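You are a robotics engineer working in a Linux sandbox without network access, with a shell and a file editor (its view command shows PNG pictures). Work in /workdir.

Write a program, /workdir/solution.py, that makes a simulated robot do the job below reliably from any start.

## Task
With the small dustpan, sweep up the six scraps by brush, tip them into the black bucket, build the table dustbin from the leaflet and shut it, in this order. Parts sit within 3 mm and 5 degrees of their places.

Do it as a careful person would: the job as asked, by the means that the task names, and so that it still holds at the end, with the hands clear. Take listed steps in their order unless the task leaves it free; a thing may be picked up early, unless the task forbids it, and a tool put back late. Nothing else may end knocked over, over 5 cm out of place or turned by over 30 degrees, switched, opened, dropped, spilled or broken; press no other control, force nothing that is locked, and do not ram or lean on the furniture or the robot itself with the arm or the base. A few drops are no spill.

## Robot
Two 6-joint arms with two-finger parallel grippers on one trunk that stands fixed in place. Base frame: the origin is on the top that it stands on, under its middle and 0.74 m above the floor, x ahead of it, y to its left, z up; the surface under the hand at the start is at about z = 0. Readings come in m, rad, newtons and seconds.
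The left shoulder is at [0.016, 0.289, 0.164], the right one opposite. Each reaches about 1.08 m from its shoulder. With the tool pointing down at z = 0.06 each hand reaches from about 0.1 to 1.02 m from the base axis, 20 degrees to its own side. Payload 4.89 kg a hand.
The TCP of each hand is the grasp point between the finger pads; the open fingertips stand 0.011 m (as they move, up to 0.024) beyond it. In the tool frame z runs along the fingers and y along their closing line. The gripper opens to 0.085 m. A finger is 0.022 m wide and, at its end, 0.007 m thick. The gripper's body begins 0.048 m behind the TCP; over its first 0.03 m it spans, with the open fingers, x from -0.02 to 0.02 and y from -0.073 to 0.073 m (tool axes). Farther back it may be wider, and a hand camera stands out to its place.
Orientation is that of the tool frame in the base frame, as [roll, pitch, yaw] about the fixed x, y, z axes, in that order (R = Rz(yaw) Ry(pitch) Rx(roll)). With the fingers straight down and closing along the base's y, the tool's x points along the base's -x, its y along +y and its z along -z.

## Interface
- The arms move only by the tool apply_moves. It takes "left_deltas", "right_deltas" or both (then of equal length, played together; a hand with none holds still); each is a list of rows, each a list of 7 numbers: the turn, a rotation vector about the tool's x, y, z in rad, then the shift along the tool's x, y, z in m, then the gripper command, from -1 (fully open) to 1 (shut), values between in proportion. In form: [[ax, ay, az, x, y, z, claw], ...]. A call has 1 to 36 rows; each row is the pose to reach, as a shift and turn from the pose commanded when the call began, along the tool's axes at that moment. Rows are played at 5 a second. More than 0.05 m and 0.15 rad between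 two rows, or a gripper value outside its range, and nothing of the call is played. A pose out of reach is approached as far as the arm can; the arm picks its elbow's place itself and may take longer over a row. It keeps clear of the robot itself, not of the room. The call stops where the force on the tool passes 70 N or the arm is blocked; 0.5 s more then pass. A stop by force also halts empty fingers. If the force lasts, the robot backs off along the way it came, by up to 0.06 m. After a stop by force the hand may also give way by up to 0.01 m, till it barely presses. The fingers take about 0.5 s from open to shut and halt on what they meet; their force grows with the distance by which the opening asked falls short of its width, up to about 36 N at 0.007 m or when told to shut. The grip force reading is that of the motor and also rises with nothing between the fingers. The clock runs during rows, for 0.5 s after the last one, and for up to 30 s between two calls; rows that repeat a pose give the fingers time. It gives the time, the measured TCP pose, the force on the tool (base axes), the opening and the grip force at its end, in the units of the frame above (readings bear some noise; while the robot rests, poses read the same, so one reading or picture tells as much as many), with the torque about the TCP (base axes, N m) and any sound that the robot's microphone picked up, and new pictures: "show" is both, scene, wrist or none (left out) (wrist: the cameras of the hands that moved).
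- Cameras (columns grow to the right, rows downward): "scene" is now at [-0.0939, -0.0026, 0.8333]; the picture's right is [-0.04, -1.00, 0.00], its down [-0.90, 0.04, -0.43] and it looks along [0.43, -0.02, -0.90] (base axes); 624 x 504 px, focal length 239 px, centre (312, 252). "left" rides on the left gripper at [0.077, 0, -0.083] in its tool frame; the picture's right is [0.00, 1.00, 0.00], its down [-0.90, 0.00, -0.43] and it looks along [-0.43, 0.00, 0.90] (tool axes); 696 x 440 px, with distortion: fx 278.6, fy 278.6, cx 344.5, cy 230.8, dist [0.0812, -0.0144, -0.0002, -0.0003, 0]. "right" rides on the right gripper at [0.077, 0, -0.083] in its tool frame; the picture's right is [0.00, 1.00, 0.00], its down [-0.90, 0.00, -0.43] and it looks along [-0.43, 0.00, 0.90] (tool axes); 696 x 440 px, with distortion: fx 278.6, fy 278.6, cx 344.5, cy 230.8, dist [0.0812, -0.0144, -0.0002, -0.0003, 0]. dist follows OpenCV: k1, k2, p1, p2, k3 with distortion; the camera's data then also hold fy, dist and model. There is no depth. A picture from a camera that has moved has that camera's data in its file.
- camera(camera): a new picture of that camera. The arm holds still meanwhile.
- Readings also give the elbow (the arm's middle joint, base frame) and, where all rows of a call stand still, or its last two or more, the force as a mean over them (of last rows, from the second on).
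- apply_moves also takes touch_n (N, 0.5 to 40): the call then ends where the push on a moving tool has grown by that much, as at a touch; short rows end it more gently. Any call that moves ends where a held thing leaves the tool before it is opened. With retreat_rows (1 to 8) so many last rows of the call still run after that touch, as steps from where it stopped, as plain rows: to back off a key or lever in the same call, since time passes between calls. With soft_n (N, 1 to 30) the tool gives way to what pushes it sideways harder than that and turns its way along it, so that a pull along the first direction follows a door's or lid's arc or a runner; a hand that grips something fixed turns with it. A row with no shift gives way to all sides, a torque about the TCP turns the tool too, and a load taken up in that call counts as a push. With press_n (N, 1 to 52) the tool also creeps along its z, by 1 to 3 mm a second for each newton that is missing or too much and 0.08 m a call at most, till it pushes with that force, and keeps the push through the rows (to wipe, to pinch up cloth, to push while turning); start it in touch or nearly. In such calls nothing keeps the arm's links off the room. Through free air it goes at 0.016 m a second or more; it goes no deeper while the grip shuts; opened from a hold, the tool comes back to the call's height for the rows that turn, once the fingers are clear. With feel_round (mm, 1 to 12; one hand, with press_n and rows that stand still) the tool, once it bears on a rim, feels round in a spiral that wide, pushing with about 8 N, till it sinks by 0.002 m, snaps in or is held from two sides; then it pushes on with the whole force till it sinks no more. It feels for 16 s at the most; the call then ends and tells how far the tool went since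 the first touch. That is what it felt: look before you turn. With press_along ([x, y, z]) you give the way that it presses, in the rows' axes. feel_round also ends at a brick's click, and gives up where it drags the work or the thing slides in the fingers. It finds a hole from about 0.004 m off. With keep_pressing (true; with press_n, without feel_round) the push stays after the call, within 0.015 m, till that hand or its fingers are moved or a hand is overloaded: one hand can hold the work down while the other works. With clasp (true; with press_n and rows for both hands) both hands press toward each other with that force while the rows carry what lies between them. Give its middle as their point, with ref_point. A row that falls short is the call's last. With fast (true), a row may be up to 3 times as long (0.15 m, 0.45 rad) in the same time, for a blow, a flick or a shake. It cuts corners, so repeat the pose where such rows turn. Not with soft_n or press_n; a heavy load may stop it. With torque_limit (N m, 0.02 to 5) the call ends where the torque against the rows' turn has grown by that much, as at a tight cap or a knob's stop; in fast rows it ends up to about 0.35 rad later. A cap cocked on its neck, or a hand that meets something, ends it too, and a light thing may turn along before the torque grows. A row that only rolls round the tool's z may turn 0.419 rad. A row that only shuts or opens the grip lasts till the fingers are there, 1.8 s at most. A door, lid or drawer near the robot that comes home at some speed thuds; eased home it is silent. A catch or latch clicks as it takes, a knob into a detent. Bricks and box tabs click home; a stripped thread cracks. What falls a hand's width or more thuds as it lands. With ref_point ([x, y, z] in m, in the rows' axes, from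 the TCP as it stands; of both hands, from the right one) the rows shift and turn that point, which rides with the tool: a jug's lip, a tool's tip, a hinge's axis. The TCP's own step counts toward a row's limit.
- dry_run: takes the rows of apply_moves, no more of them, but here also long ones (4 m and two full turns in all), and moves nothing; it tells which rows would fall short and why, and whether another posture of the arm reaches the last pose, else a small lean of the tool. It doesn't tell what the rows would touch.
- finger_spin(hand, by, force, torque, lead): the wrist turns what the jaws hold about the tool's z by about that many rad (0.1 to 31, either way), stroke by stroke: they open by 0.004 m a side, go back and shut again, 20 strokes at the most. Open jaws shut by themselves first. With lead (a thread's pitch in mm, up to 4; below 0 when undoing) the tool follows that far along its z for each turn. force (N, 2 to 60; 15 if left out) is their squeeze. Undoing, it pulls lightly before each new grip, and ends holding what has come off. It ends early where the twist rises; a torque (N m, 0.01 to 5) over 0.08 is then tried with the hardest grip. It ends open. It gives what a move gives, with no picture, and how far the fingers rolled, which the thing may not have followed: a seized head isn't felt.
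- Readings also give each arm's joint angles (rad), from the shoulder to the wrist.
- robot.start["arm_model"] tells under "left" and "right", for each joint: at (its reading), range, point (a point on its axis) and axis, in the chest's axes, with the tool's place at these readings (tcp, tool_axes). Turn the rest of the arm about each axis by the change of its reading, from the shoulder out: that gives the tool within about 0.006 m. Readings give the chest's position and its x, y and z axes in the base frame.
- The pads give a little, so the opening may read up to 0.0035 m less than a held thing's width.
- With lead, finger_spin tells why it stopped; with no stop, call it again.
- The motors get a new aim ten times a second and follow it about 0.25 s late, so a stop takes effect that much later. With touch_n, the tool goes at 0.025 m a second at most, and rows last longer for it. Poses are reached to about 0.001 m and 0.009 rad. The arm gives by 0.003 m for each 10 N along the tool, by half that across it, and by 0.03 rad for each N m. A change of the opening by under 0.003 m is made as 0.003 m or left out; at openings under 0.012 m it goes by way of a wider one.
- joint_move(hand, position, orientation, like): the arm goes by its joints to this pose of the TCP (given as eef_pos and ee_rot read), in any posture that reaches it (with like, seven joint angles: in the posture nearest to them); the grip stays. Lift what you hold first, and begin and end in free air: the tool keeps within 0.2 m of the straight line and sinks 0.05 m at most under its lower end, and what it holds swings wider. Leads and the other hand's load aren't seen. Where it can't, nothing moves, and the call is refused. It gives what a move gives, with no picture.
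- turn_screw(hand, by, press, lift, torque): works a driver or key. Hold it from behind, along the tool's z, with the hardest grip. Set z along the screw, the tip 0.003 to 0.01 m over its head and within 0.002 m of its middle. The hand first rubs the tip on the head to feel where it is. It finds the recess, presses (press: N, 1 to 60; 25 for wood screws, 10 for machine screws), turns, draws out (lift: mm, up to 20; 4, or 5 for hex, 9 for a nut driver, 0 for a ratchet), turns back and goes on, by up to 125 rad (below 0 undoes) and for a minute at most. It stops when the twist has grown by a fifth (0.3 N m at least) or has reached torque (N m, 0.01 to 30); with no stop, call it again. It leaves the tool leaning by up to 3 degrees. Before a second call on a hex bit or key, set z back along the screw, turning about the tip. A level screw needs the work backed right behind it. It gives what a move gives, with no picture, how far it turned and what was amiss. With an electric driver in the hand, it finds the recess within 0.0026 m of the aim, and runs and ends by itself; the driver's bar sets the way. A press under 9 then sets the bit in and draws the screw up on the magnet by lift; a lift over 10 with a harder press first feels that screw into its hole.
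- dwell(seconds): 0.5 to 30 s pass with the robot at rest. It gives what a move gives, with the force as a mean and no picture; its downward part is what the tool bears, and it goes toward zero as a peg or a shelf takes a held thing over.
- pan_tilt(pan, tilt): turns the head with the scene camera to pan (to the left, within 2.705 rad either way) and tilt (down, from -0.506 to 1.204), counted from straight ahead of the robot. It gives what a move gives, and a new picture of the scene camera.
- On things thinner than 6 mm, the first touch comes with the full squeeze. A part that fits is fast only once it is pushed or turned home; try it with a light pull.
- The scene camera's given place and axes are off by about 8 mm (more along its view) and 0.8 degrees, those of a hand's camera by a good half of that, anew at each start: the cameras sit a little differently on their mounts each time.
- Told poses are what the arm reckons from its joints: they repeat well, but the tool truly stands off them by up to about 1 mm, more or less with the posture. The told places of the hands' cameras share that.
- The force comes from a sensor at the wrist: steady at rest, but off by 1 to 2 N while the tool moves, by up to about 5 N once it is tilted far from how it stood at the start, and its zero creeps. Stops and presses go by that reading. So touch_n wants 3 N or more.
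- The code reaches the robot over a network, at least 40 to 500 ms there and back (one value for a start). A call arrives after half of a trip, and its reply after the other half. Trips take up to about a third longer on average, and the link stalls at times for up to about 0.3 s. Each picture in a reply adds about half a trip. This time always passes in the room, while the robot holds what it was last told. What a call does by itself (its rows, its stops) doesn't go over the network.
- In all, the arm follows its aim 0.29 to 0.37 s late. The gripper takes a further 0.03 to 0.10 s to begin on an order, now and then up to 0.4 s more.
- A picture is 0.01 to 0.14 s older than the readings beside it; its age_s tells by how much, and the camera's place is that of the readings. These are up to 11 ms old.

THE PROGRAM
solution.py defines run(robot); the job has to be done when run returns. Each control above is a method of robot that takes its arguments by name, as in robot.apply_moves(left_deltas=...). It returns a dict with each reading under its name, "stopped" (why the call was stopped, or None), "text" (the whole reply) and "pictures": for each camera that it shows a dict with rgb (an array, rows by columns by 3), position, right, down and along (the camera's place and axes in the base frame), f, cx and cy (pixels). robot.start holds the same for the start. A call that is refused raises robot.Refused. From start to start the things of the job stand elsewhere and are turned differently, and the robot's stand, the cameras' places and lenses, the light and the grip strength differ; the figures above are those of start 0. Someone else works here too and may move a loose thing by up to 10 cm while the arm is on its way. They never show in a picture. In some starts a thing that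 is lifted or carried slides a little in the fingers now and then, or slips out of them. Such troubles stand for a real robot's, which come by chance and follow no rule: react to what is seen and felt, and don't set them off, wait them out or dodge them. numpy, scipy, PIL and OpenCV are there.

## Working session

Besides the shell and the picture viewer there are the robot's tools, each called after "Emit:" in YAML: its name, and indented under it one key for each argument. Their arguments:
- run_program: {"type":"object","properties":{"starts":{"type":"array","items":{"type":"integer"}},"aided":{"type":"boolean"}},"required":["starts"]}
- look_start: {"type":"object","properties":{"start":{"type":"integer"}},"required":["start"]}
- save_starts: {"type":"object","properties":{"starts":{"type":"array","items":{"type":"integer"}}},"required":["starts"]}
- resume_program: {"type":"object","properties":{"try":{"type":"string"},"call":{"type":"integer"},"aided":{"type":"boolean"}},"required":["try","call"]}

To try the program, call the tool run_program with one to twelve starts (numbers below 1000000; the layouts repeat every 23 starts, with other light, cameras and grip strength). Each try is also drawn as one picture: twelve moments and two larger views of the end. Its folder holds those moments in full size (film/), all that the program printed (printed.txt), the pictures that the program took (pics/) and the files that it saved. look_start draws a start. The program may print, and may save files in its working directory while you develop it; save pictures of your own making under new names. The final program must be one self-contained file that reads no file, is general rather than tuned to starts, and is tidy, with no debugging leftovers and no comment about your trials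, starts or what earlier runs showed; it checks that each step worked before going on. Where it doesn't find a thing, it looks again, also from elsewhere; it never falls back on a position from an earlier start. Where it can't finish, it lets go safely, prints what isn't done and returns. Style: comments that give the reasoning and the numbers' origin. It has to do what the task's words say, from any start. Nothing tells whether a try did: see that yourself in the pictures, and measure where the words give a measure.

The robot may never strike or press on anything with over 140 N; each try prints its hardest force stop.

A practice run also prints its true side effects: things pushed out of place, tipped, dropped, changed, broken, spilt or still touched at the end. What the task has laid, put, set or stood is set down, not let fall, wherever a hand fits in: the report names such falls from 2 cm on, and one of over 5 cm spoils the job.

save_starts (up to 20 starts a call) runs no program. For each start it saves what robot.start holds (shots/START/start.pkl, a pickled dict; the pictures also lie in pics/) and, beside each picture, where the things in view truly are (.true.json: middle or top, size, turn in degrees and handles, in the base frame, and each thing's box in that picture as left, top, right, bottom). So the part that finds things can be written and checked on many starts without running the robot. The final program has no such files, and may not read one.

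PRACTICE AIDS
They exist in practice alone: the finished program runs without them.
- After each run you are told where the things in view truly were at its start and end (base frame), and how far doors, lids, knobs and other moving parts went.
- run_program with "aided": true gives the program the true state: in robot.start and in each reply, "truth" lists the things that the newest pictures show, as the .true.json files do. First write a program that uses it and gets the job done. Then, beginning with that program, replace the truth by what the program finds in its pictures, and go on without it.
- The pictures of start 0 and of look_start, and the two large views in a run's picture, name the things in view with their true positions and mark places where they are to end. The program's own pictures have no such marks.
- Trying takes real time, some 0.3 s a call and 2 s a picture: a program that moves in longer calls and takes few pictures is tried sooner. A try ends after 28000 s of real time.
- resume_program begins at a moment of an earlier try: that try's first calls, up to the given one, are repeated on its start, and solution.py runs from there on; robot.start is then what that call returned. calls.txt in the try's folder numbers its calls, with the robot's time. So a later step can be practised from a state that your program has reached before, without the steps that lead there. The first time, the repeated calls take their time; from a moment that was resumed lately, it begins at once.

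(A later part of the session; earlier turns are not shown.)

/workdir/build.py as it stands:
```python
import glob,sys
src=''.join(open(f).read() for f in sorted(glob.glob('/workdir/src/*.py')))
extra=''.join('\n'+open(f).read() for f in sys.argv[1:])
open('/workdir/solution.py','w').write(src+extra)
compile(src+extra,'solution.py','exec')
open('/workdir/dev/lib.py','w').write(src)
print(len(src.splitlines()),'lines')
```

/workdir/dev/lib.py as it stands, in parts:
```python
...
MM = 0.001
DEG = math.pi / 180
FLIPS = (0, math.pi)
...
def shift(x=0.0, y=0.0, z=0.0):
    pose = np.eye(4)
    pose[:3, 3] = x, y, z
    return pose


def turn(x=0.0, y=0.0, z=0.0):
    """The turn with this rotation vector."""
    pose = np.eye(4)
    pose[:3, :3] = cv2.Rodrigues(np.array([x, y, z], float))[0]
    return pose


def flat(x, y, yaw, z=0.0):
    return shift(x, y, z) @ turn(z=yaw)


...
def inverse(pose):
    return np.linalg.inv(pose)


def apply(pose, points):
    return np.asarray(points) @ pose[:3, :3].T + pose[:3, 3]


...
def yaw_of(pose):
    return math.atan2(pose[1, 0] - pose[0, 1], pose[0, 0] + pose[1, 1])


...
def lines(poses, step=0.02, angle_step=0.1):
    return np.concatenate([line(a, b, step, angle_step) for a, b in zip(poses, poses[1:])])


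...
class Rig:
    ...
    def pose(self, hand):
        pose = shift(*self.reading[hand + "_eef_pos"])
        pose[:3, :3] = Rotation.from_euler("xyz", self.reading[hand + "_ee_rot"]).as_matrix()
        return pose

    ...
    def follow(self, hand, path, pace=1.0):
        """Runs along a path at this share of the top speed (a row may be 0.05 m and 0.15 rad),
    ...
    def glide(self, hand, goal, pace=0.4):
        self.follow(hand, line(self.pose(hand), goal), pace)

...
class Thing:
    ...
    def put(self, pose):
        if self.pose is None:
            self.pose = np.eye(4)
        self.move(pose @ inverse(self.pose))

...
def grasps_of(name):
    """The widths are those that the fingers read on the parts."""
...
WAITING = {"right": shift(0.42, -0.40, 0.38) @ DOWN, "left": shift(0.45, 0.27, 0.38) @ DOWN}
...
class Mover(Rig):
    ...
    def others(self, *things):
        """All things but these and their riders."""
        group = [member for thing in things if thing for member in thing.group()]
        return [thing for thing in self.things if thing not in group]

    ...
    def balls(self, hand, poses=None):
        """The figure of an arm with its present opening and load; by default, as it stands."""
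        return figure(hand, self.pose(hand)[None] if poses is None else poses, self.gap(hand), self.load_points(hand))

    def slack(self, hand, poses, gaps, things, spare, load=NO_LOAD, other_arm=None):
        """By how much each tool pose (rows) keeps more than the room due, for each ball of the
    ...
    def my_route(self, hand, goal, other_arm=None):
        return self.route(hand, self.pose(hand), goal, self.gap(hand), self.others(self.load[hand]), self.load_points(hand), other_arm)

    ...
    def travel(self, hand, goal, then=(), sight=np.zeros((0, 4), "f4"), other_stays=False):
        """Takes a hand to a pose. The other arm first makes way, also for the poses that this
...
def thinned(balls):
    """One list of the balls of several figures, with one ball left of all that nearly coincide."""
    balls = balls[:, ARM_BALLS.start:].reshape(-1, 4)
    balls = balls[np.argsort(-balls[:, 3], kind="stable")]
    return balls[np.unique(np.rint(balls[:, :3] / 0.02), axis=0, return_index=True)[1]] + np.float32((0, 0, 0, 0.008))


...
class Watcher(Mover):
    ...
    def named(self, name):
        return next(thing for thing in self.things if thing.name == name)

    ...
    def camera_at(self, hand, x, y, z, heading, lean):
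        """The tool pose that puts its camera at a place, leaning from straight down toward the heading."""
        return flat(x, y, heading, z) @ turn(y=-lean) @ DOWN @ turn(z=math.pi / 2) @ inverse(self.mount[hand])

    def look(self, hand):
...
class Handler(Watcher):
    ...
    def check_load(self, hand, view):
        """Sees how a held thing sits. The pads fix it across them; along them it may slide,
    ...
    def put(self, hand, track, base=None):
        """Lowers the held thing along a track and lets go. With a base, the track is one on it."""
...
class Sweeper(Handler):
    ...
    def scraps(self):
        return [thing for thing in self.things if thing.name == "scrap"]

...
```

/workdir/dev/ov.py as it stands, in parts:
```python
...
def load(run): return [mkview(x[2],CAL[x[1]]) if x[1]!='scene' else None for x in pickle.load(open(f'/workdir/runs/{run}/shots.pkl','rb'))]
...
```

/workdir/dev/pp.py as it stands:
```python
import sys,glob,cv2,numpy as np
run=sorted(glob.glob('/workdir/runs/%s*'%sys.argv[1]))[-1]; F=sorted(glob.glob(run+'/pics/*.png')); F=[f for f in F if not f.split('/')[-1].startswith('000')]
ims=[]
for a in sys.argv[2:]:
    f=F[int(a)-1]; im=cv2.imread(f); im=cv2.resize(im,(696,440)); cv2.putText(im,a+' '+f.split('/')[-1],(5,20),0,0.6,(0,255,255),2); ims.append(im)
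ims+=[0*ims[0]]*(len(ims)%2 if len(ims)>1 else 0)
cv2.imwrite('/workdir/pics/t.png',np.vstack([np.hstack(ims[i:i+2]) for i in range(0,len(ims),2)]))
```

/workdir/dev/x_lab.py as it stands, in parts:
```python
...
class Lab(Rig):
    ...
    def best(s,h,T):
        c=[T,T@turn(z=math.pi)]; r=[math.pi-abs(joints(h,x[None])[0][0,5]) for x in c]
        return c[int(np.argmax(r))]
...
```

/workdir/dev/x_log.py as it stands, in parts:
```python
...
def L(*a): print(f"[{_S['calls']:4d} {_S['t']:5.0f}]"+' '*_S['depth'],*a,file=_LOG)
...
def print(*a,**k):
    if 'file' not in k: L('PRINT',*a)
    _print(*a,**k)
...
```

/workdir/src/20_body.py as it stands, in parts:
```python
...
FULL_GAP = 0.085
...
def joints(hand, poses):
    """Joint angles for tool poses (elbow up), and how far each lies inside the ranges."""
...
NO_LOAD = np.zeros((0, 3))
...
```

```bash
cd /workdir && cat lg; tail -32 runs/029_start5/log.txt; ls runs/029_start5 runs/029_start5/pics | tail -20; python3 dev/pp.py 029 5 6 7 8 9 10; cat dev/e1.py
```

```text
#!/bin/bash
cat /workdir/runs/${1:-$(ls /workdir/runs | tail -1)}/log.txt | sed 's/stopped in row.*tool got/TOUCH/'
[  52     0] fu brush pic16 0.51/123 d[ 0.6  0.7 -3.1] 0.4deg (-168.4 -611.9 441.1 y30 t0.4)  | true-mid [-1. -1. 18.] y30.0 t0
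[  52     0] put_back brush
[  52     0]  put right to(435.3 -191.6 0.0 y170 t0.0)
[  59   509]   fu brush pic17 0.58/123 d[-0.6  0.   0.1] 0.7deg (434.4 -192.1 25.3 y171 t0.5)  | true-mid [ 2. -1. 19.] y171.0 t1
[  61   514]   feel right False left [-0.4 -0.3  0.2] F [ 0. -0. -0.]
[  64   518]  fu brush pic18 0.56/109 d[-2.7 -0.8  0. ] 1.5deg (432.6 -192.4 0.0 y171 t0.0)  | true-mid [-1.  0. 16.] y172.0 t0
[  64   518] pick brush <left w34 c0.97 at[ 0.  0. 55.] lean0>
[  71   536]  fu brush pic19 0.69/106 d[-2.5  0.3  0. ] 0.3deg (430.1 -192.1 0.0 y172 t0.0)  | true-mid [ 2.  0. 16.] y172.0 t0
[  73   542]  feel left False left [-0.3  0.1 -0.1] F [-0.  0.  1.]
[  74   544]  grip left 34.0
[  76   546]  fu brush pic20 0.60/112 d[ 0.8 -0.1 -1.7] 0.7deg (430.6 -192.6 22.4 y172 t0.5)  | true-mid [ 1.  0. 17.] y172.0 t0
[  79   559] pick pan <right w18 c0.00 at[  0. 144.  41.] lean45>
[  83   566]  fu pan pic21 0.63/330 d[-0.1  0.9  0. ] 0.2deg (331.0 -236.7 -0.0 y-162 t0.0)  | true-mid [0. 1. 0.] y-162.0 t0
[  85   572]  feel right False left [ 0.4  0.2 -0.2] F [-3. -1.  3.]
[  86   573]  grip right 18.0
[  88   576]  fu pan pic22 0.62/323 d[ 0.5 -1.8 -0.3] 1.9deg (331.1 -237.9 27.2 y-162 t1.8)  | true-mid [-1.  3.  1.] y-162.0 t0
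[  89   580] feel right True left [ 0.   0.  -1.3] F [-2. -2.  3.]
[  90   580] pan (331.6 -237.0 3.1 y-162 t2.0)
[  90   580] READY
[  90   580] gap 0.02949822
[  94   591] fu brush pic24 0.62/108 d[-2.   0.   1.1] 2.1deg (322.0 -174.7 37.2 y-162 t2.1)  | true-mid [ 1.  0. 16.] y-162.0 t1
[  96   596] [-0.8 -0.1 -0.1] [-2.5 -1.5  2.8]
[  97   598] [-0.8  1.2  0.5] [-2.3 -2.4  2.5]
[  98   600] [-0.4  0.1  0.1] [-2.5 -1.9  2.7]
[  99   602] [-1.4 -0.1 -0.2] [-1.3 -1.8  2.6]
[ 102   607] RESULT [array([ 3., 78.,  5.]), array([-20.,  72.,   8.])]
218_right.json
218_right.png
226_right.json
226_right.png
231_right.json
231_right.png
239_left.json
239_left.png
244_left.json
244_left.png
252_right.json
252_right.png
257_right.json
257_right.png
259_right.json
259_right.png
263_left.json
263_left.png
272_right.json
272_right.png
pan,brush=job.named('pan'),job.named('brush'); job.things=job.others(*job.scraps()); job.claw['right']=1.0
pan.put(flat(0.3308,-0.2377,-162*DEG)); job.named('bucket').put(flat(0.540,-0.380,157*DEG))
g=[g for g in grasps_of('brush') if abs(g.pose[2,3]-0.055)<0.001 and g.pose[2,2]<-0.999][0]
job.load['right'],job.hold['right'],job.grasp['right']=brush,inverse(g.pose),g; brush.put(job.pose('right')@job.hold['right']); job.check_load('right',job.look('right'))
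def rows(*keys):
    return lines([pan.pose@shift(x*MM,y*MM,z*MM)@shift(y=0.014)@turn(x=p*DEG)@shift(y=-0.014)@turn(z=flip)@inverse(job.hold['right']) for x,y,z,p in keys],0.004)
def stroke(keys,pace=0.2):
    global flip
    x,y,z,p=keys[0]
    for flip in FLIPS:
        R=rows((x,y,z+40,p),*keys)
        if joints('right',R)[1].min()>0.2: break
    job.travel('right',R[0],then=R[::5]); job.glide('right',rows((x,y,z+5,p),keys[0])[-1],0.3); R=rows(*keys); job.follow('right',R,pace)
    job.glide('right',pan.pose@shift(0,-0.012,0.002)@inverse(pan.pose)@R[-1],0.15); job.glide('right',shift(z=0.07)@job.pose('right'),0.4)
    job.travel('right',WAITING['right']); b=pan.pose.copy(); job.look('right'); job.glide('right',shift(-0.05,0,-0.1)@job.pose('right')@turn(z=0),1); job.look('right')
    t=[t for t in _S['truth'] if t['name']=='small dustpan'][0]; pan.put(flat(*t['centre'][:2],t['yaw']*DEG)@shift(0,-0.0855)); d=(inverse(b)@pan.pose)[:2,3]
    S=[np.round(apply(inverse(pan.pose),t['centre'])*1000) for t in _S['truth'] if 'crumb' in t['name'] or 'wrapper' in t['name']]
    L('RESULT',V,'pan moved',np.round(d*1000),S); return d[1]<0.02
x=-20
for V in cfg['v']:
    if V=='tilt': ok=stroke([(x+8,-62,11,20),(x+8,-20,11,20),(x+8,5,14,20),(x+8,25,10,10),(x+8,42,5,0)])
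    if V=='fast': ok=stroke([(x+8,-110,2,0),(x+8,-20,2,0),(x+8,5,5,0),(x+8,42,5,0)],1.0)
    if V=='zig': ok=stroke([(x,-58,2,0),(x,-40,2,0),(x+14,-34,2,0),(x+2,-28,2,0),(x+14,-22,2,0),(x+8,-16,2.5,0),(x+20,-10,3,0),(x+14,5,5,0),(x+14,42,5,0)])
    if ok: break
```

View /workdir/pics/t.png

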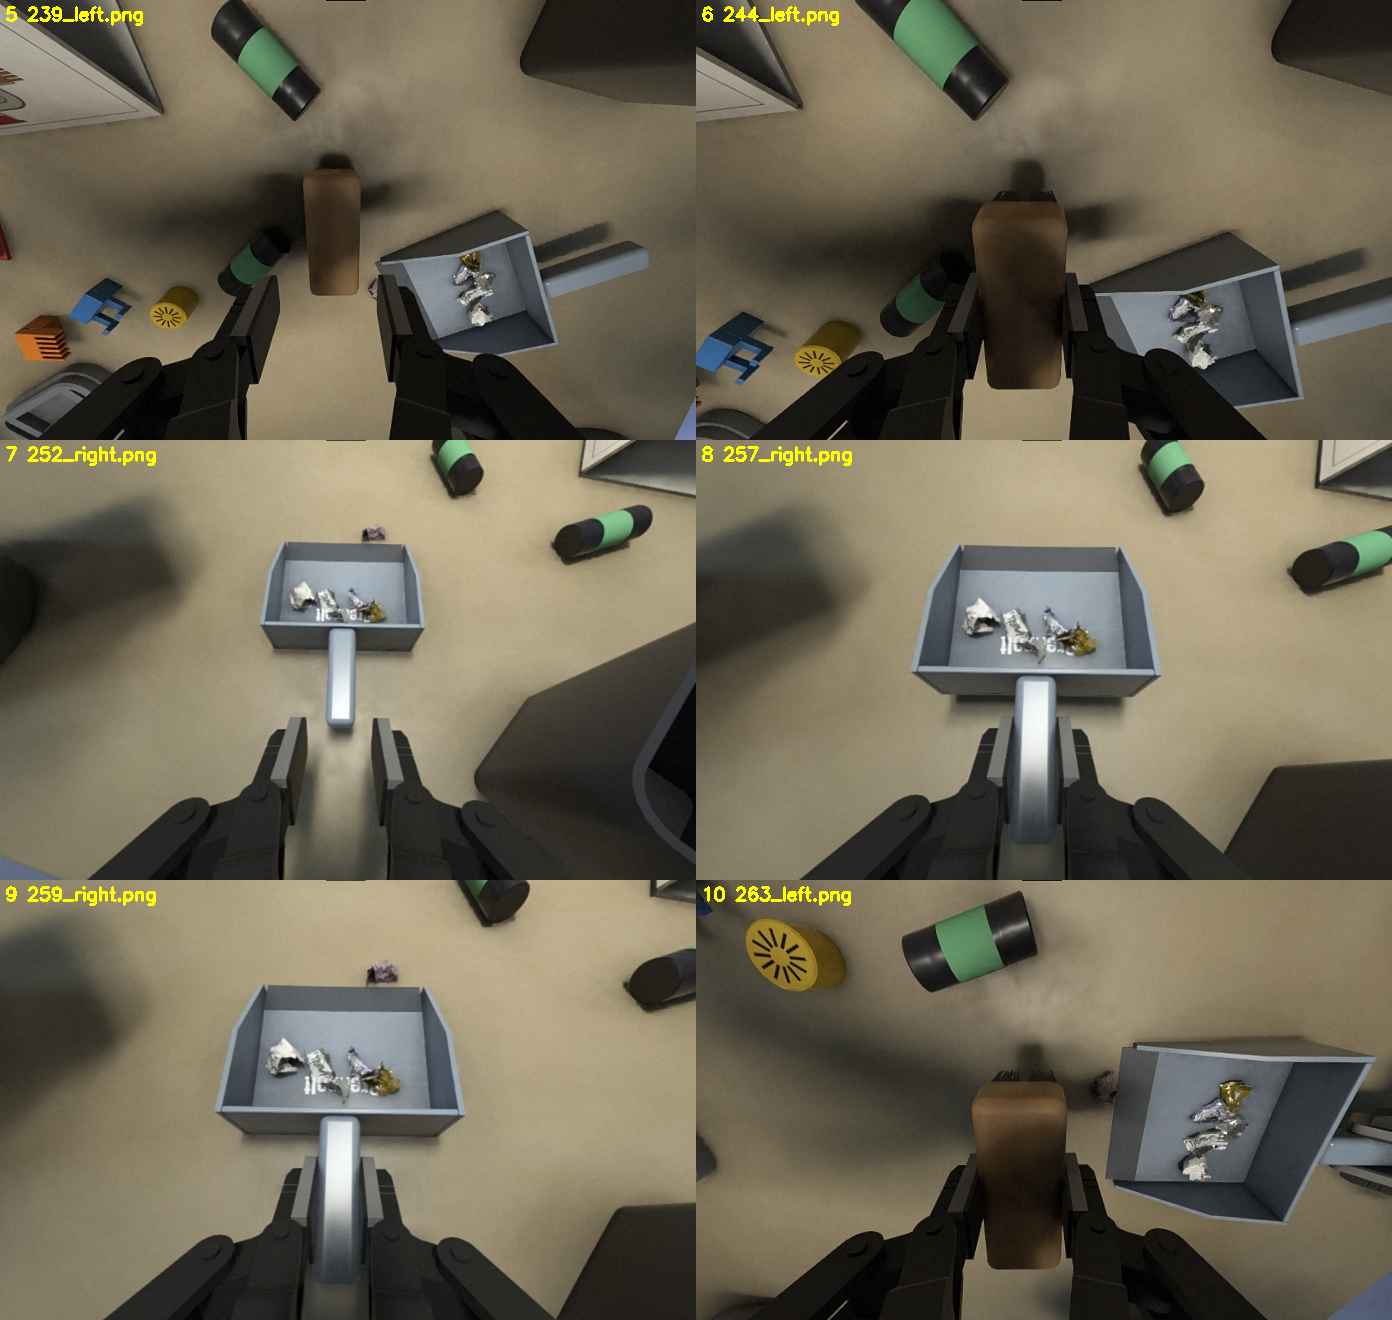

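```bash
cd /workdir && cat > dev/e1.py <<'EOF'
pan,brush=job.named('pan'),job.named('brush'); job.things=job.others(*job.scraps()); job.claw['right']=1.0
pan.put(flat(0.3308,-0.2377,-162*DEG)); job.named('bucket').put(flat(0.540,-0.380,157*DEG))
g=[g for g in grasps_of('brush') if abs(g.pose[2,3]-0.055)<0.001 and g.pose[2,2]<-0.999][0]
job.load['right'],job.hold['right'],job.grasp['right']=brush,inverse(g.pose),g; brush.put(job.pose('right')@job.hold['right']); job.check_load('right',job.look('right'))
def rows(*keys):
    return lines([pan.pose@shift(x*MM,y*MM,z*MM)@shift(y=0.014)@turn(x=p*DEG)@shift(y=-0.014)@turn(z=flip)@inverse(job.hold['right']) for x,y,z,p in keys],0.004)
def stroke(keys,pace=0.2,spy=False):
    global flip
    x,y,z,p=keys[0]
    for flip in FLIPS:
        R=rows((x,y,z+40,p),*keys)
        if joints('right',R)[1].min()>0.2: break
    job.travel('right',R[0],then=R[::5]); job.glide('right',rows((x,y,z+5,p),keys[0])[-1],0.3)
    for a,b in zip(keys,keys[1:]):
        job.follow('right',rows(a,b),pace)
        if spy: job.robot.camera(camera='right')
    job.glide('right',shift(z=0.07)@job.pose('right'),0.4)
    job.travel('right',WAITING['right']); b=pan.pose.copy(); job.glide('right',shift(-0.05,0,-0.1)@job.pose('right')@turn(z=0),1); job.look('right')
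    t=[t for t in _S['truth'] if t['name']=='small dustpan'][0]; pan.put(flat(*t['centre'][:2],t['yaw']*DEG)@shift(0,-0.0855)); d=(inverse(b)@pan.pose)[:2,3]
    S=[np.round(apply(inverse(pan.pose),t['centre'])*1000) for t in _S['truth'] if 'crumb' in t['name'] or 'wrapper' in t['name']]
    L('RESULT',V,'pan moved',np.round(d*1000),S); return d[1]<0.02
x=-12
for V in cfg['v']:
    if V=='lift': ok=stroke([(x,-62,2,0),(x,-22,2,0),(x,-14,10,0),(x,-6,18,0),(x,2,26,0)],0.1,True)
    if V=='plain': ok=stroke([(x,-62,2,0),(x,-20,2,0),(x,5,5,0),(x,42,5,0)])
EOF
echo '{"snap":"/workdir/runs/025_start5/snap1.pkl","exp":"/workdir/dev/e1.py","v":["lift","plain"]}' > dev/cfg.json; python3 build.py dev/x_log.py; ls runs | tail -5
```

```text
2386 lines
025_start5
026_start5
027_start5
028_start5
029_start5
```

Emit:
resume_program:
  try: "026_start5"
  call: 178
  aided: true

```text
start 5: the program ran to its end; ended at 549 s after 32 calls; force stops 0; side effects: desk brush is still touched; picture: runs/030_start5/film.png
truly, at the start (base frame, m): small dustpan middle [0.195, -0.226, 0.02], turned -93.0 degrees; black bucket middle [0.323, 0.497, 0.057], turned 112.0 degrees; bin plinth middle [0.241, 0.092, 0.011], turned -156.0 degrees; small bag roll middle [0.534, -0.17, 0.013], turned -54.0 degrees; small bag roll middle [0.403, -0.121, 0.013], turned -145.0 degrees; charcoal pod middle [0.37, -0.044, 0.012], turned -15.0 degrees; liner hoop middle [0.41, 0.241, 0.006], turned -101.0 degrees; bin shell middle [0.238, 0.296, 0.069], turned -86.0 degrees; lid collar middle [0.563, 0.449, 0.018], turned 6.0 degrees; brush comb middle [0.356, 0.071, 0.011], turned -105.0 degrees; brush hook middle [0.381, 0.011, 0.012], turned 40.0 degrees; label clip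 middle [0.453, 0.072, 0.009], turned -20.0 degrees; table bin lid middle [0.556, 0.518, 0.085], turned to 96.0 degrees (shut 0.0, open 96.0); leaflet middle [0.614, 0.118, 0.133], turned -90.0 degrees; hand brush middle [0.435, -0.192, 0.042], turned -10.0 degrees; bristles middle [0.436, -0.184, 0.015], turned to -0.0 degrees (shut -45.0, open 45.0)
truly, at the end (base frame, m): small dustpan middle [0.358, -0.38, 0.02], turned -177.0 degrees; black bucket middle [0.541, -0.38, 0.057], turned 157.0 degrees; bin plinth middle [0.241, 0.092, 0.011], turned -156.0 degrees; small bag roll middle [0.534, -0.17, 0.013], turned -54.0 degrees; small bag roll middle [0.403, -0.121, 0.013], turned -145.0 degrees; charcoal pod middle [0.37, -0.044, 0.012], turned -15.0 degrees; liner hoop middle [0.41, 0.241, 0.006], turned -101.0 degrees; bin shell middle [0.239, 0.296, 0.069], turned -86.0 degrees; lid collar middle [0.563, 0.449, 0.018], turned 6.0 degrees; brush comb middle [0.356, 0.071, 0.011], turned -105.0 degrees; brush hook middle [0.381, 0.011, 0.012], turned 40.0 degrees; label clip middle [0.453, 0.072, 0.009], turned -20.0 degrees; hand brush middle [0.369, -0.4, 0.267], turned 0.0 degrees; bristles middle [0.369, -0.391, 0.24], turned to -0.0 degrees (shut -45.0, open 45.0); bristles middle [0.369, -0.408, 0.24], turned to -0.2 degrees (shut -45.0, open 45.0); toffee wrapper middle [0.381, -0.367, 0.011], turned -172.0 degrees
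truly, parts that move: table bin lid turns from 0 (shut) to 96 (open) degrees: 96 at the start, 96 to 96 on the way, 96 at the end; bristles turns from -45 (shut) to 45 (open) degrees: -0 at the start, -0 to -0 on the way, -0 at the end; bristles turns from -45 (shut) to 45 (open) degrees: -0 at the start, -0 to -0 on the way, -0 at the end; bristles turns from -45 (shut) to 45 (open) degrees: -0 at the start, -0 to -0 on the way, -0 at the end; bristles turns from -45 (shut) to 45 (open) degrees: -0 at the start, -0 to -0 on the way, -0 at the end; bristles turns from -45 (shut) to 45 (open) degrees: -0 at the start, -0 to -0 on the way, -0 at the end; bristles turns from -45 (shut) to 45 (open) degrees: -0 at the start, -0 to -0 on the way, -0 at the end; bristles turns from -45 (shut) to 45 (open) degrees: -0 at the start, -0 to -0 on the way, -0 at the end
```

```bash
cd /workdir && tail -5 runs/030_start5/log.txt; python3 dev/pp.py 030 1 2 3 4 5 6
```

```text
[  52     0] fu brush pic16 0.51/123 d[ 0.6  0.7 -3.1] 0.4deg (-168.4 -611.9 441.1 y30 t0.4)  | true-mid [-1. -1. 18.] y30.0 t0
[  72   525] RESULT lift pan moved [-2.  2.] [array([ 4., 77.,  5.]), array([-24.,  75.,  11.])]
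[  83   549] RESULT plain pan moved [-4. 59.] [array([-24.,  74.,  11.]), array([ 4., 76.,  5.])]
```

View /workdir/pics/t.png

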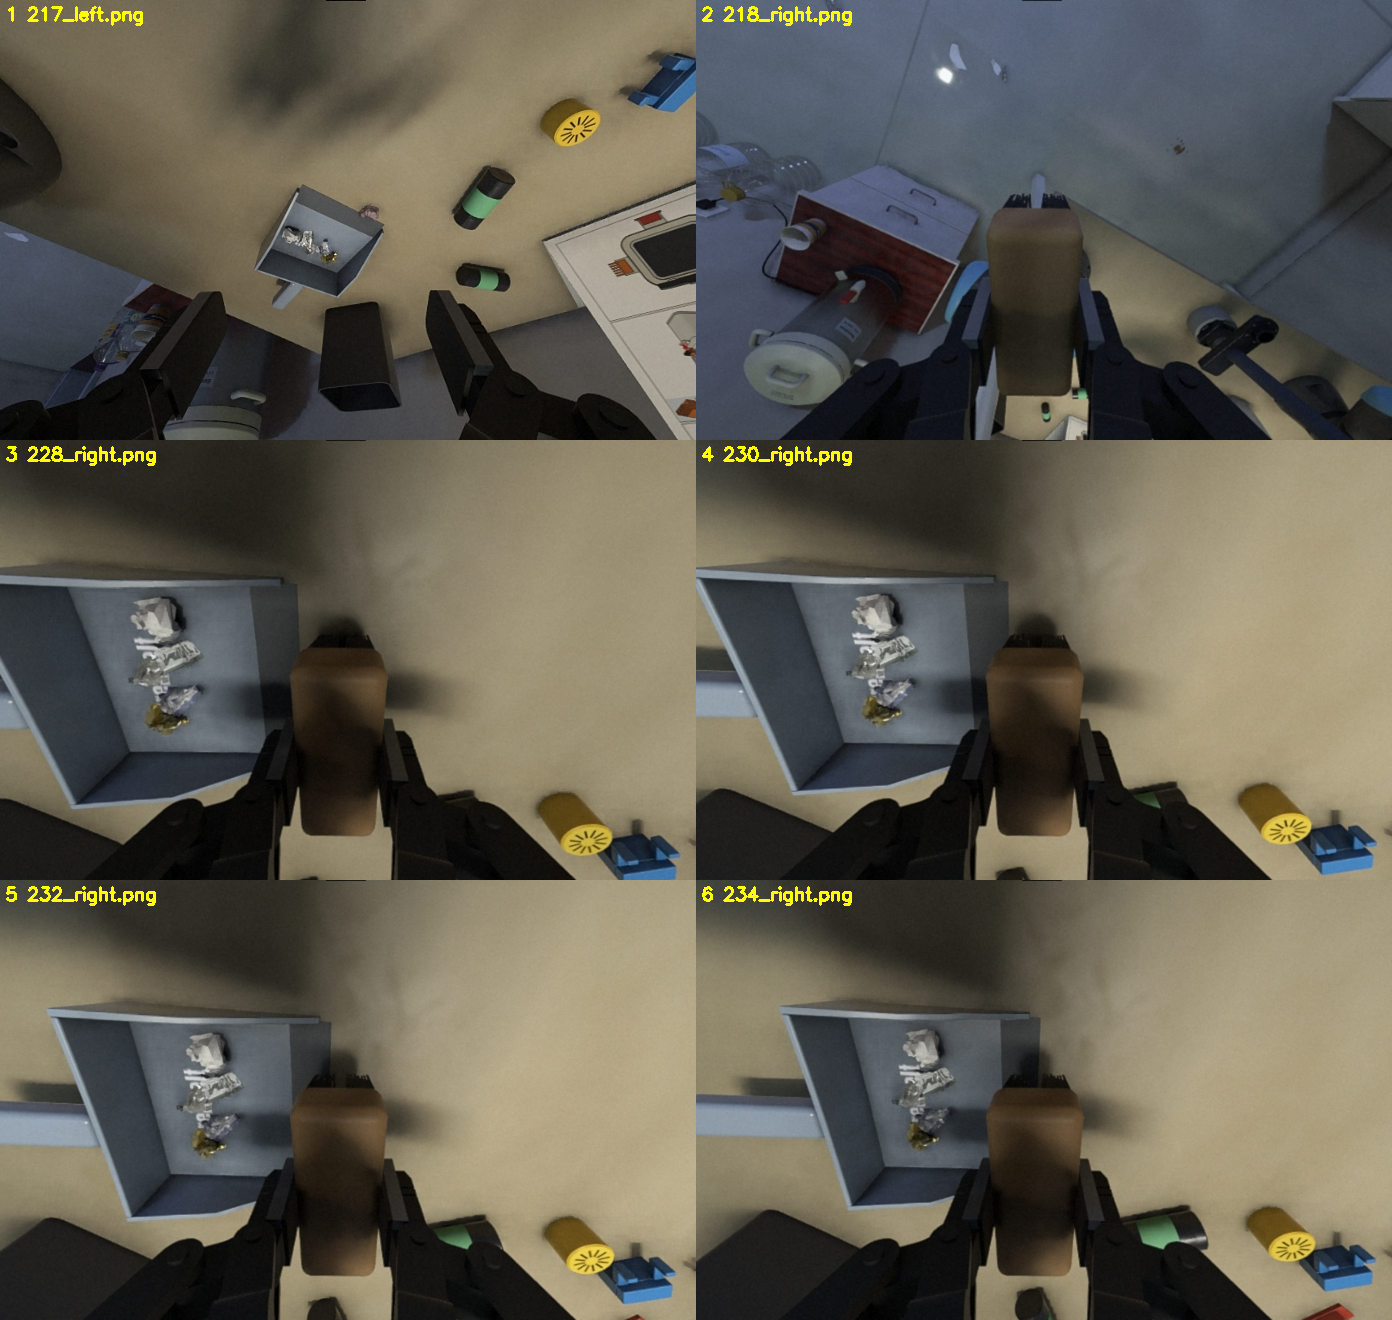

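```bash
cd /workdir && python3 - <<'EOF'
import json,glob
seen={}
for f in glob.glob('shots/*/pics/*.true.json'):
    d=json.load(open(f))
    for t in (d if isinstance(d,list) else d.get('things',[])):
        if t.get('size') and max(t['size'])<0.04 and not any(k in t['name'] for k in ('comb','hook','pod','bristles','label')): seen.setdefault(t['name'],[]).append([round(v*1000) for v in t['size']])
for k,v in seen.items(): print(k,len(v),v[:6])
EOF
cat > dev/e1.py <<'EOF'
pan,brush=job.named('pan'),job.named('brush'); job.things=job.others(*job.scraps()); job.claw['right']=1.0
pan.put(flat(0.3308,-0.2377,-162*DEG)); job.named('bucket').put(flat(0.540,-0.380,157*DEG))
g=[g for g in grasps_of('brush') if abs(g.pose[2,3]-0.055)<0.001 and g.pose[2,2]<-0.999][0]
job.load['right'],job.hold['right'],job.grasp['right']=brush,inverse(g.pose),g; brush.put(job.pose('right')@job.hold['right']); job.check_load('right',job.look('right'))
def rows(*keys):
    return lines([pan.pose@shift(x*MM,y*MM,z*MM)@shift(y=0.014)@turn(x=p*DEG)@shift(y=-0.014)@turn(z=flip)@inverse(job.hold['right']) for x,y,z,p in keys],0.004)
def spy_pose(R):
    busy=thinned(job.balls('right',R[::4])); spot=apply(pan.pose,(-0.02,-0.005,0.005)); best=(9,None)
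    for h in yaw_of(pan.pose)+np.array([0,-10,10,180,170,190])*DEG:
      for t in np.array([75,65,55,45])*DEG:
        for d in (0.12,0.14,0.16,0.18,0.2,0.24):
          for roll in FLIPS:
            eye=spot-d*np.array((math.cos(h)*math.sin(t),math.sin(h)*math.sin(t),-math.cos(t)))
            p=job.camera_at('left',*eye,h,t)@job.mount['left']@turn(z=roll)@inverse(job.mount['left'])
            c=d-0.1*t
            if c<best[0] and job.slack('left',p[None],FULL_GAP,job.others(brush),0.008,NO_LOAD,busy).min()>0 and job.my_route('left',p) : best=(c,p)
    return best[1]
def stroke(keys,pace=0.2,spy=False):
    global flip
    x,y,z,p=keys[0]
    for flip in FLIPS:
        R=rows((x,y,z+40,p),*keys)
        if joints('right',R)[1].min()>0.2: break
    if spy: job.travel('left',spy_pose(R)); job.robot.camera(camera='left')
    job.travel('right',R[0],then=R[::5],other_stays=spy); job.glide('right',rows((x,y,z+5,p),keys[0])[-1],0.3)
    for a,b in zip(keys,keys[1:]):
        job.follow('right',rows(a,b),pace)
        if spy: job.robot.camera(camera='left')
    job.glide('right',shift(z=0.07)@job.pose('right'),0.4)
    if spy: job.robot.camera(camera='left')
    t=[t for t in _S['truth'] if t['name']=='small dustpan'][0]; b=pan.pose.copy(); pan.put(flat(*t['centre'][:2],t['yaw']*DEG)@shift(0,-0.0855)); d=(inverse(b)@pan.pose)[:2,3]
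    S=[(np.round(apply(inverse(pan.pose),t['centre'])*1000),t['size']) for t in _S['truth'] if 'crumb' in t['name'] or 'wrapper' in t['name']]
    L('RESULT',V,'pan moved',np.round(d*1000),S); return d[1]<0.02
x=-12
for V in cfg['v']:
    if V=='lift': ok=stroke([(x,-62,2,0),(x,-30,2,0),(x,-22,2,0),(x,-14,2,0),(x,-10,6,0),(x,-6,10,0),(x,-2,14,0)],0.1,True)
    if V=='plain': ok=stroke([(x,-62,2,0),(x,-20,2,0),(x,5,5,0),(x,42,5,0)])
EOF
echo '{"snap":"/workdir/runs/025_start5/snap1.pkl","exp":"/workdir/dev/e1.py","v":["lift"]}' > dev/cfg.json
```

```text
torn wrapper corner 3 [[24, 17, 12], [24, 17, 12], [24, 17, 12]]
```

Emit:
resume_program:
  try: "026_start5"
  call: 178
  aided: true

```text
start 5: the program ran to its end; ended at 522 s after 23 calls; force stops 0; side effects: desk brush is still touched; picture: runs/031_start5/film.png
truly, at the start (base frame, m): small dustpan middle [0.195, -0.226, 0.02], turned -93.0 degrees; black bucket middle [0.323, 0.497, 0.057], turned 112.0 degrees; bin plinth middle [0.241, 0.092, 0.011], turned -156.0 degrees; small bag roll middle [0.534, -0.17, 0.013], turned -54.0 degrees; small bag roll middle [0.403, -0.121, 0.013], turned -145.0 degrees; charcoal pod middle [0.37, -0.044, 0.012], turned -15.0 degrees; liner hoop middle [0.41, 0.241, 0.006], turned -101.0 degrees; bin shell middle [0.238, 0.296, 0.069], turned -86.0 degrees; lid collar middle [0.563, 0.449, 0.018], turned 6.0 degrees; brush comb middle [0.356, 0.071, 0.011], turned -105.0 degrees; brush hook middle [0.381, 0.011, 0.012], turned 40.0 degrees; label clip middle [0.453, 0.072, 0.009], turned -20.0 degrees; table bin lid middle [0.556, 0.518, 0.085], turned to 96.0 degrees (shut 0.0, open 96.0); leaflet middle [0.614, 0.118, 0.133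], turned -90.0 degrees; hand brush middle [0.435, -0.192, 0.042], turned -10.0 degrees; bristles middle [0.436, -0.184, 0.015], turned to -0.0 degrees (shut -45.0, open 45.0)
truly, at the end (base frame, m): small dustpan middle [0.358, -0.329, 0.02], turned -165.0 degrees; black bucket middle [0.541, -0.38, 0.057], turned 157.0 degrees; bin plinth middle [0.241, 0.092, 0.011], turned -156.0 degrees; small bag roll middle [0.534, -0.17, 0.013], turned -54.0 degrees; small bag roll middle [0.403, -0.121, 0.013], turned -145.0 degrees; charcoal pod middle [0.37, -0.044, 0.012], turned -15.0 degrees; liner hoop middle [0.41, 0.241, 0.006], turned -101.0 degrees; bin shell middle [0.239, 0.296, 0.069], turned -86.0 degrees; lid collar middle [0.563, 0.449, 0.018], turned 6.0 degrees; brush comb middle [0.356, 0.071, 0.011], turned -105.0 degrees; brush hook middle [0.381, 0.011, 0.012], turned 40.0 degrees; label clip middle [0.453, 0.072, 0.009], turned -20.0 degrees; hand brush middle [0.34, -0.233, 0.129], turned 19.0 degrees; bristles middle [0.343, -0.24, 0.102], turned to 0.1 degrees (shut -45.0, open 45.0); bristles middle [0.337, -0.224, 0.102], turned to -0.0 degrees (shut -45.0, open 45.0); paper crumb middle [0.357, -0.231, 0.007], turned 19.0 degrees
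truly, parts that move: table bin lid turns from 0 (shut) to 96 (open) degrees: 96 at the start, 96 to 96 on the way, 96 at the end; bristles turns from -45 (shut) to 45 (open) degrees: -0 at the start, -0 to -0 on the way, -0 at the end; bristles turns from -45 (shut) to 45 (open) degrees: -0 at the start, -0 to -0 on the way, -0 at the end; bristles turns from -45 (shut) to 45 (open) degrees: -0 at the start, -0 to -0 on the way, -0 at the end; bristles turns from -45 (shut) to 45 (open) degrees: -0 at the start, -0 to -0 on the way, -0 at the end; bristles turns from -45 (shut) to 45 (open) degrees: -0 at the start, -0 to -0 on the way, -0 at the end; bristles turns from -45 (shut) to 45 (open) degrees: -0 at the start, -0 to -0 on the way, -0 at the end; bristles turns from -45 (shut) to 45 (open) degrees: -0 at the start, -0 to -0 on the way, -0 at the end
```

```bash
cd /workdir && tail -3 runs/031_start5/log.txt; python3 - <<'EOF'
import cv2,glob,numpy as np,json
fs=sorted(glob.glob('runs/031_start5/pics/*_left.png'))[-8:]
ims=[]
for f in fs:
    im=cv2.imread(f)[150:290,250:440]; ims.append(cv2.resize(im,None,fx=2,fy=2,interpolation=cv2.INTER_CUBIC))
im=np.vstack([np.hstack(ims[:4]),np.hstack(ims[4:])]); im=(255*(im/255.)**0.6).astype('u1'); cv2.imwrite('pics/t.png',im); print(fs)
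EOF
```

```text
[  52     0] fu brush pic16 0.51/123 d[ 0.6  0.7 -3.1] 0.4deg (-168.4 -611.9 441.1 y30 t0.4)  | true-mid [-1. -1. 18.] y30.0 t0
[  74   521] RESULT lift pan moved [-2. 10.] [(array([-24.,  -9.,   7.]), [0.023, 0.018, 0.013]), (array([-10.,  62.,  10.]), [0.025, 0.017, 0.013])]
['runs/031_start5/pics/221_left.png', 'runs/031_start5/pics/229_left.png', 'runs/031_start5/pics/231_left.png', 'runs/031_start5/pics/233_left.png', 'runs/031_start5/pics/235_left.png', 'runs/031_start5/pics/237_left.png', 'runs/031_start5/pics/239_left.png', 'runs/031_start5/pics/241_left.png']
```

View /workdir/pics/t.png

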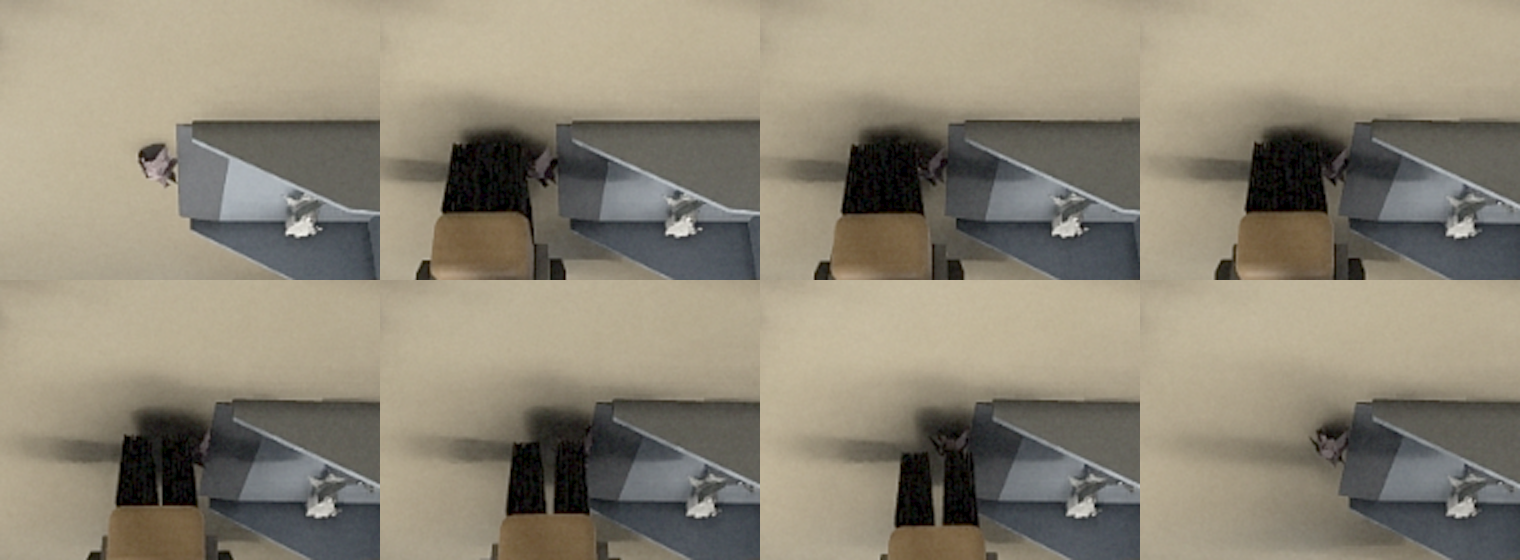

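```bash
cd /workdir && python3 - <<'EOF'
s=open('dev/e1.py').read()
s=s[:s.index('def stroke(')]+'''
def report(tag):
    job.robot.camera(camera='left')
    t=[t for t in _S['truth'] if t['name']=='small dustpan']; b=pan.pose.copy()
    if t: pan.put(flat(*t[0]['centre'][:2],t[0]['yaw']*DEG)@shift(0,-0.0855))
    S=[(tuple(int(v) for v in np.round(apply(inverse(pan.pose),t['centre'])*1000)),round(t['yaw']-yaw_of(pan.pose)/DEG)%180,t['tilt']) for t in _S['truth'] if 'crumb' in t['name'] or 'wrapper' in t['name']]
    L('RESULT',tag,'pan moved',np.round((inverse(b)@pan.pose)[:2,3]*1000),[s for s in S if s[0][1]<58])
def stroke(tag,keys,pace=0.2):
    x,y,z,p=keys[0]
    job.glide('right',rows((x,y,z+45,p),(x,y,z+40,p))[-1],0.6); job.glide('right',rows((x,y,z+5,p),keys[0])[-1],0.3)
    job.follow('right',rows(*keys),pace); job.glide('right',pan.pose@shift(0,-0.004,0.06)@inverse(pan.pose)@job.pose('right'),0.4); report(tag)
x=-14
for flip in FLIPS:
    R=rows((x,-62,42,0),(x,-100,2,0),(x,42,5,0))
    if joints('right',R)[1].min()>0.2: break
job.travel('left',spy_pose(R)); job.travel('right',R[0],other_stays=True); report('start')
Q=_json.load(open('/workdir/dev/queue.json')); _json.dump(Q[1:],open('/workdir/dev/queue.json','w'))
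for V in Q[0]:
    if V=='out': stroke(V,[(x,22,6,0),(x,0,4,0),(x,-15,2,0),(x,-25,2,0)])
    if V=='fast': stroke(V,[(x,-95,2,0),(x,-20,2,0),(x,5,5,0),(x,42,5,0)],1.0)
    if V=='slow': stroke(V,[(x,-95,2,0),(x,-20,2,0),(x,0,4,0)])
    if V=='plain': stroke(V,[(x,-52,2,0),(x,-20,2,0),(x,5,5,0),(x,30,5,0)])
    if V=='high': stroke(V,[(x,-52,8,0),(x,10,9,0)])
    if V=='t30': stroke(V,[(x,-52,16,30),(x,-10,16,30),(x,15,18,30)])
    if V=='t20': stroke(V,[(x,-52,11,20),(x,-20,11,20),(x,15,14,20)])
'''
open('dev/e1.py','w').write(s)
import json; json.dump([['out','fast'],['out','slow'],['high','plain'],['t30','plain']],open('dev/queue.json','w'))
EOF
```

```text
(no output)
```

Emit:
resume_program:
  try: "026_start5"
  call: 178
  aided: true

```text
start 5: the program ran to its end; ended at 522 s after 18 calls; force stops 0; side effects: desk brush is still touched; picture: runs/032_start5/film.png
truly, at the start (base frame, m): small dustpan middle [0.195, -0.226, 0.02], turned -93.0 degrees; black bucket middle [0.323, 0.497, 0.057], turned 112.0 degrees; bin plinth middle [0.241, 0.092, 0.011], turned -156.0 degrees; small bag roll middle [0.534, -0.17, 0.013], turned -54.0 degrees; small bag roll middle [0.403, -0.121, 0.013], turned -145.0 degrees; charcoal pod middle [0.37, -0.044, 0.012], turned -15.0 degrees; liner hoop middle [0.41, 0.241, 0.006], turned -101.0 degrees; bin shell middle [0.238, 0.296, 0.069], turned -86.0 degrees; lid collar middle [0.563, 0.449, 0.018], turned 6.0 degrees; brush comb middle [0.356, 0.071, 0.011], turned -105.0 degrees; brush hook middle [0.381, 0.011, 0.012], turned 40.0 degrees; label clip middle [0.453, 0.072, 0.009], turned -20.0 degrees; table bin lid middle [0.556, 0.518, 0.085], turned to 96.0 degrees (shut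 0.0, open 96.0); leaflet middle [0.614, 0.118, 0.133], turned -90.0 degrees; hand brush middle [0.435, -0.192, 0.042], turned -10.0 degrees; bristles middle [0.436, -0.184, 0.015], turned to -0.0 degrees (shut -45.0, open 45.0)
truly, at the end (base frame, m): small dustpan middle [0.361, -0.375, 0.02], turned -175.0 degrees; black bucket middle [0.541, -0.38, 0.057], turned 157.0 degrees; bin plinth middle [0.241, 0.092, 0.011], turned -156.0 degrees; small bag roll middle [0.534, -0.17, 0.013], turned -54.0 degrees; small bag roll middle [0.403, -0.121, 0.013], turned -145.0 degrees; charcoal pod middle [0.37, -0.044, 0.012], turned -15.0 degrees; liner hoop middle [0.41, 0.241, 0.006], turned -101.0 degrees; bin shell middle [0.239, 0.296, 0.069], turned -86.0 degrees; lid collar middle [0.563, 0.449, 0.018], turned 6.0 degrees; brush comb middle [0.356, 0.071, 0.011], turned -105.0 degrees; brush hook middle [0.381, 0.011, 0.012], turned 40.0 degrees; label clip middle [0.453, 0.072, 0.009], turned -20.0 degrees; hand brush middle [0.353, -0.268, 0.111], turned 18.0 degrees; bristles middle [0.351, -0.259, 0.084], turned to -0.0 degrees (shut -45.0, open 45.0); bristles middle [0.356, -0.276, 0.084], turned to -0.2 degrees (shut -45.0, open 45.0); paper crumb middle [0.371, -0.278, 0.007], turned 23.0 degrees
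truly, parts that move: table bin lid turns from 0 (shut) to 96 (open) degrees: 96 at the start, 96 to 96 on the way, 96 at the end; bristles turns from -45 (shut) to 45 (open) degrees: -0 at the start, -0 to -0 on the way, -0 at the end; bristles turns from -45 (shut) to 45 (open) degrees: -0 at the start, -0 to -0 on the way, -0 at the end; bristles turns from -45 (shut) to 45 (open) degrees: -0 at the start, -0 to -0 on the way, -0 at the end; bristles turns from -45 (shut) to 45 (open) degrees: -0 at the start, -0 to -0 on the way, -0 at the end; bristles turns from -45 (shut) to 45 (open) degrees: -0 at the start, -0 to -0 on the way, -0 at the end; bristles turns from -45 (shut) to 45 (open) degrees: -0 at the start, -0 to -0 on the way, -0 at the end; bristles turns from -45 (shut) to 45 (open) degrees: -0 at the start, -0 to -0 on the way, -0 at the end
```

Emit:
resume_program:
  try: "026_start5"
  call: 178
  aided: true

```text
start 5: the program ran to its end; ended at 523 s after 18 calls; force stops 0; side effects: desk brush is still touched; picture: runs/033_start5/film.png
truly, at the start (base frame, m): small dustpan middle [0.195, -0.226, 0.02], turned -93.0 degrees; black bucket middle [0.323, 0.497, 0.057], turned 112.0 degrees; bin plinth middle [0.241, 0.092, 0.011], turned -156.0 degrees; small bag roll middle [0.534, -0.17, 0.013], turned -54.0 degrees; small bag roll middle [0.403, -0.121, 0.013], turned -145.0 degrees; charcoal pod middle [0.37, -0.044, 0.012], turned -15.0 degrees; liner hoop middle [0.41, 0.241, 0.006], turned -101.0 degrees; bin shell middle [0.238, 0.296, 0.069], turned -86.0 degrees; lid collar middle [0.563, 0.449, 0.018], turned 6.0 degrees; brush comb middle [0.356, 0.071, 0.011], turned -105.0 degrees; brush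 hook middle [0.381, 0.011, 0.012], turned 40.0 degrees; label clip middle [0.453, 0.072, 0.009], turned -20.0 degrees; table bin lid middle [0.556, 0.518, 0.085], turned to 96.0 degrees (shut 0.0, open 96.0); leaflet middle [0.614, 0.118, 0.133], turned -90.0 degrees; hand brush middle [0.435, -0.192, 0.042], turned -10.0 degrees; bristles middle [0.436, -0.184, 0.015], turned to -0.0 degrees (shut -45.0, open 45.0)
truly, at the end (base frame, m): small dustpan middle [0.358, -0.336, 0.02], turned -167.0 degrees; black bucket middle [0.541, -0.38, 0.057], turned 157.0 degrees; bin plinth middle [0.241, 0.092, 0.011], turned -156.0 degrees; small bag roll middle [0.534, -0.17, 0.013], turned -54.0 degrees; small bag roll middle [0.403, -0.121, 0.013], turned -145.0 degrees; charcoal pod middle [0.37, -0.044, 0.012], turned -15.0 degrees; liner hoop middle [0.41, 0.241, 0.006], turned -101.0 degrees; bin shell middle [0.239, 0.296, 0.069], turned -86.0 degrees; lid collar middle [0.563, 0.449, 0.018], turned 6.0 degrees; brush comb middle [0.356, 0.071, 0.011], turned -105.0 degrees; brush hook middle [0.381, 0.011, 0.012], turned 40.0 degrees; label clip middle [0.453, 0.072, 0.009], turned -20.0 degrees; hand brush middle [0.34, -0.227, 0.11], turned 18.0 degrees; bristles middle [0.337, -0.219, 0.083], turned to -0.0 degrees (shut -45.0, open 45.0); bristles middle [0.343, -0.236, 0.083], turned to -0.1 degrees (shut -45.0, open 45.0); paper crumb middle [0.36, -0.239, 0.007], turned 21.0 degrees
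truly, parts that move: table bin lid turns from 0 (shut) to 96 (open) degrees: 96 at the start, 96 to 96 on the way, 96 at the end; bristles turns from -45 (shut) to 45 (open) degrees: -0 at the start, -0 to -0 on the way, -0 at the end; bristles turns from -45 (shut) to 45 (open) degrees: -0 at the start, -0 to -0 on the way, -0 at the end; bristles turns from -45 (shut) to 45 (open) degrees: -0 at the start, -0 to -0 on the way, -0 at the end; bristles turns from -45 (shut) to 45 (open) degrees: -0 at the start, -0 to -0 on the way, -0 at the end; bristles turns from -45 (shut) to 45 (open) degrees: -0 at the start, -0 to -0 on the way, -0 at the end; bristles turns from -45 (shut) to 45 (open) degrees: -0 at the start, -0 to -0 on the way, -0 at the end; bristles turns from -45 (shut) to 45 (open) degrees: -0 at the start, -0 to -0 on the way, -0 at the end
```

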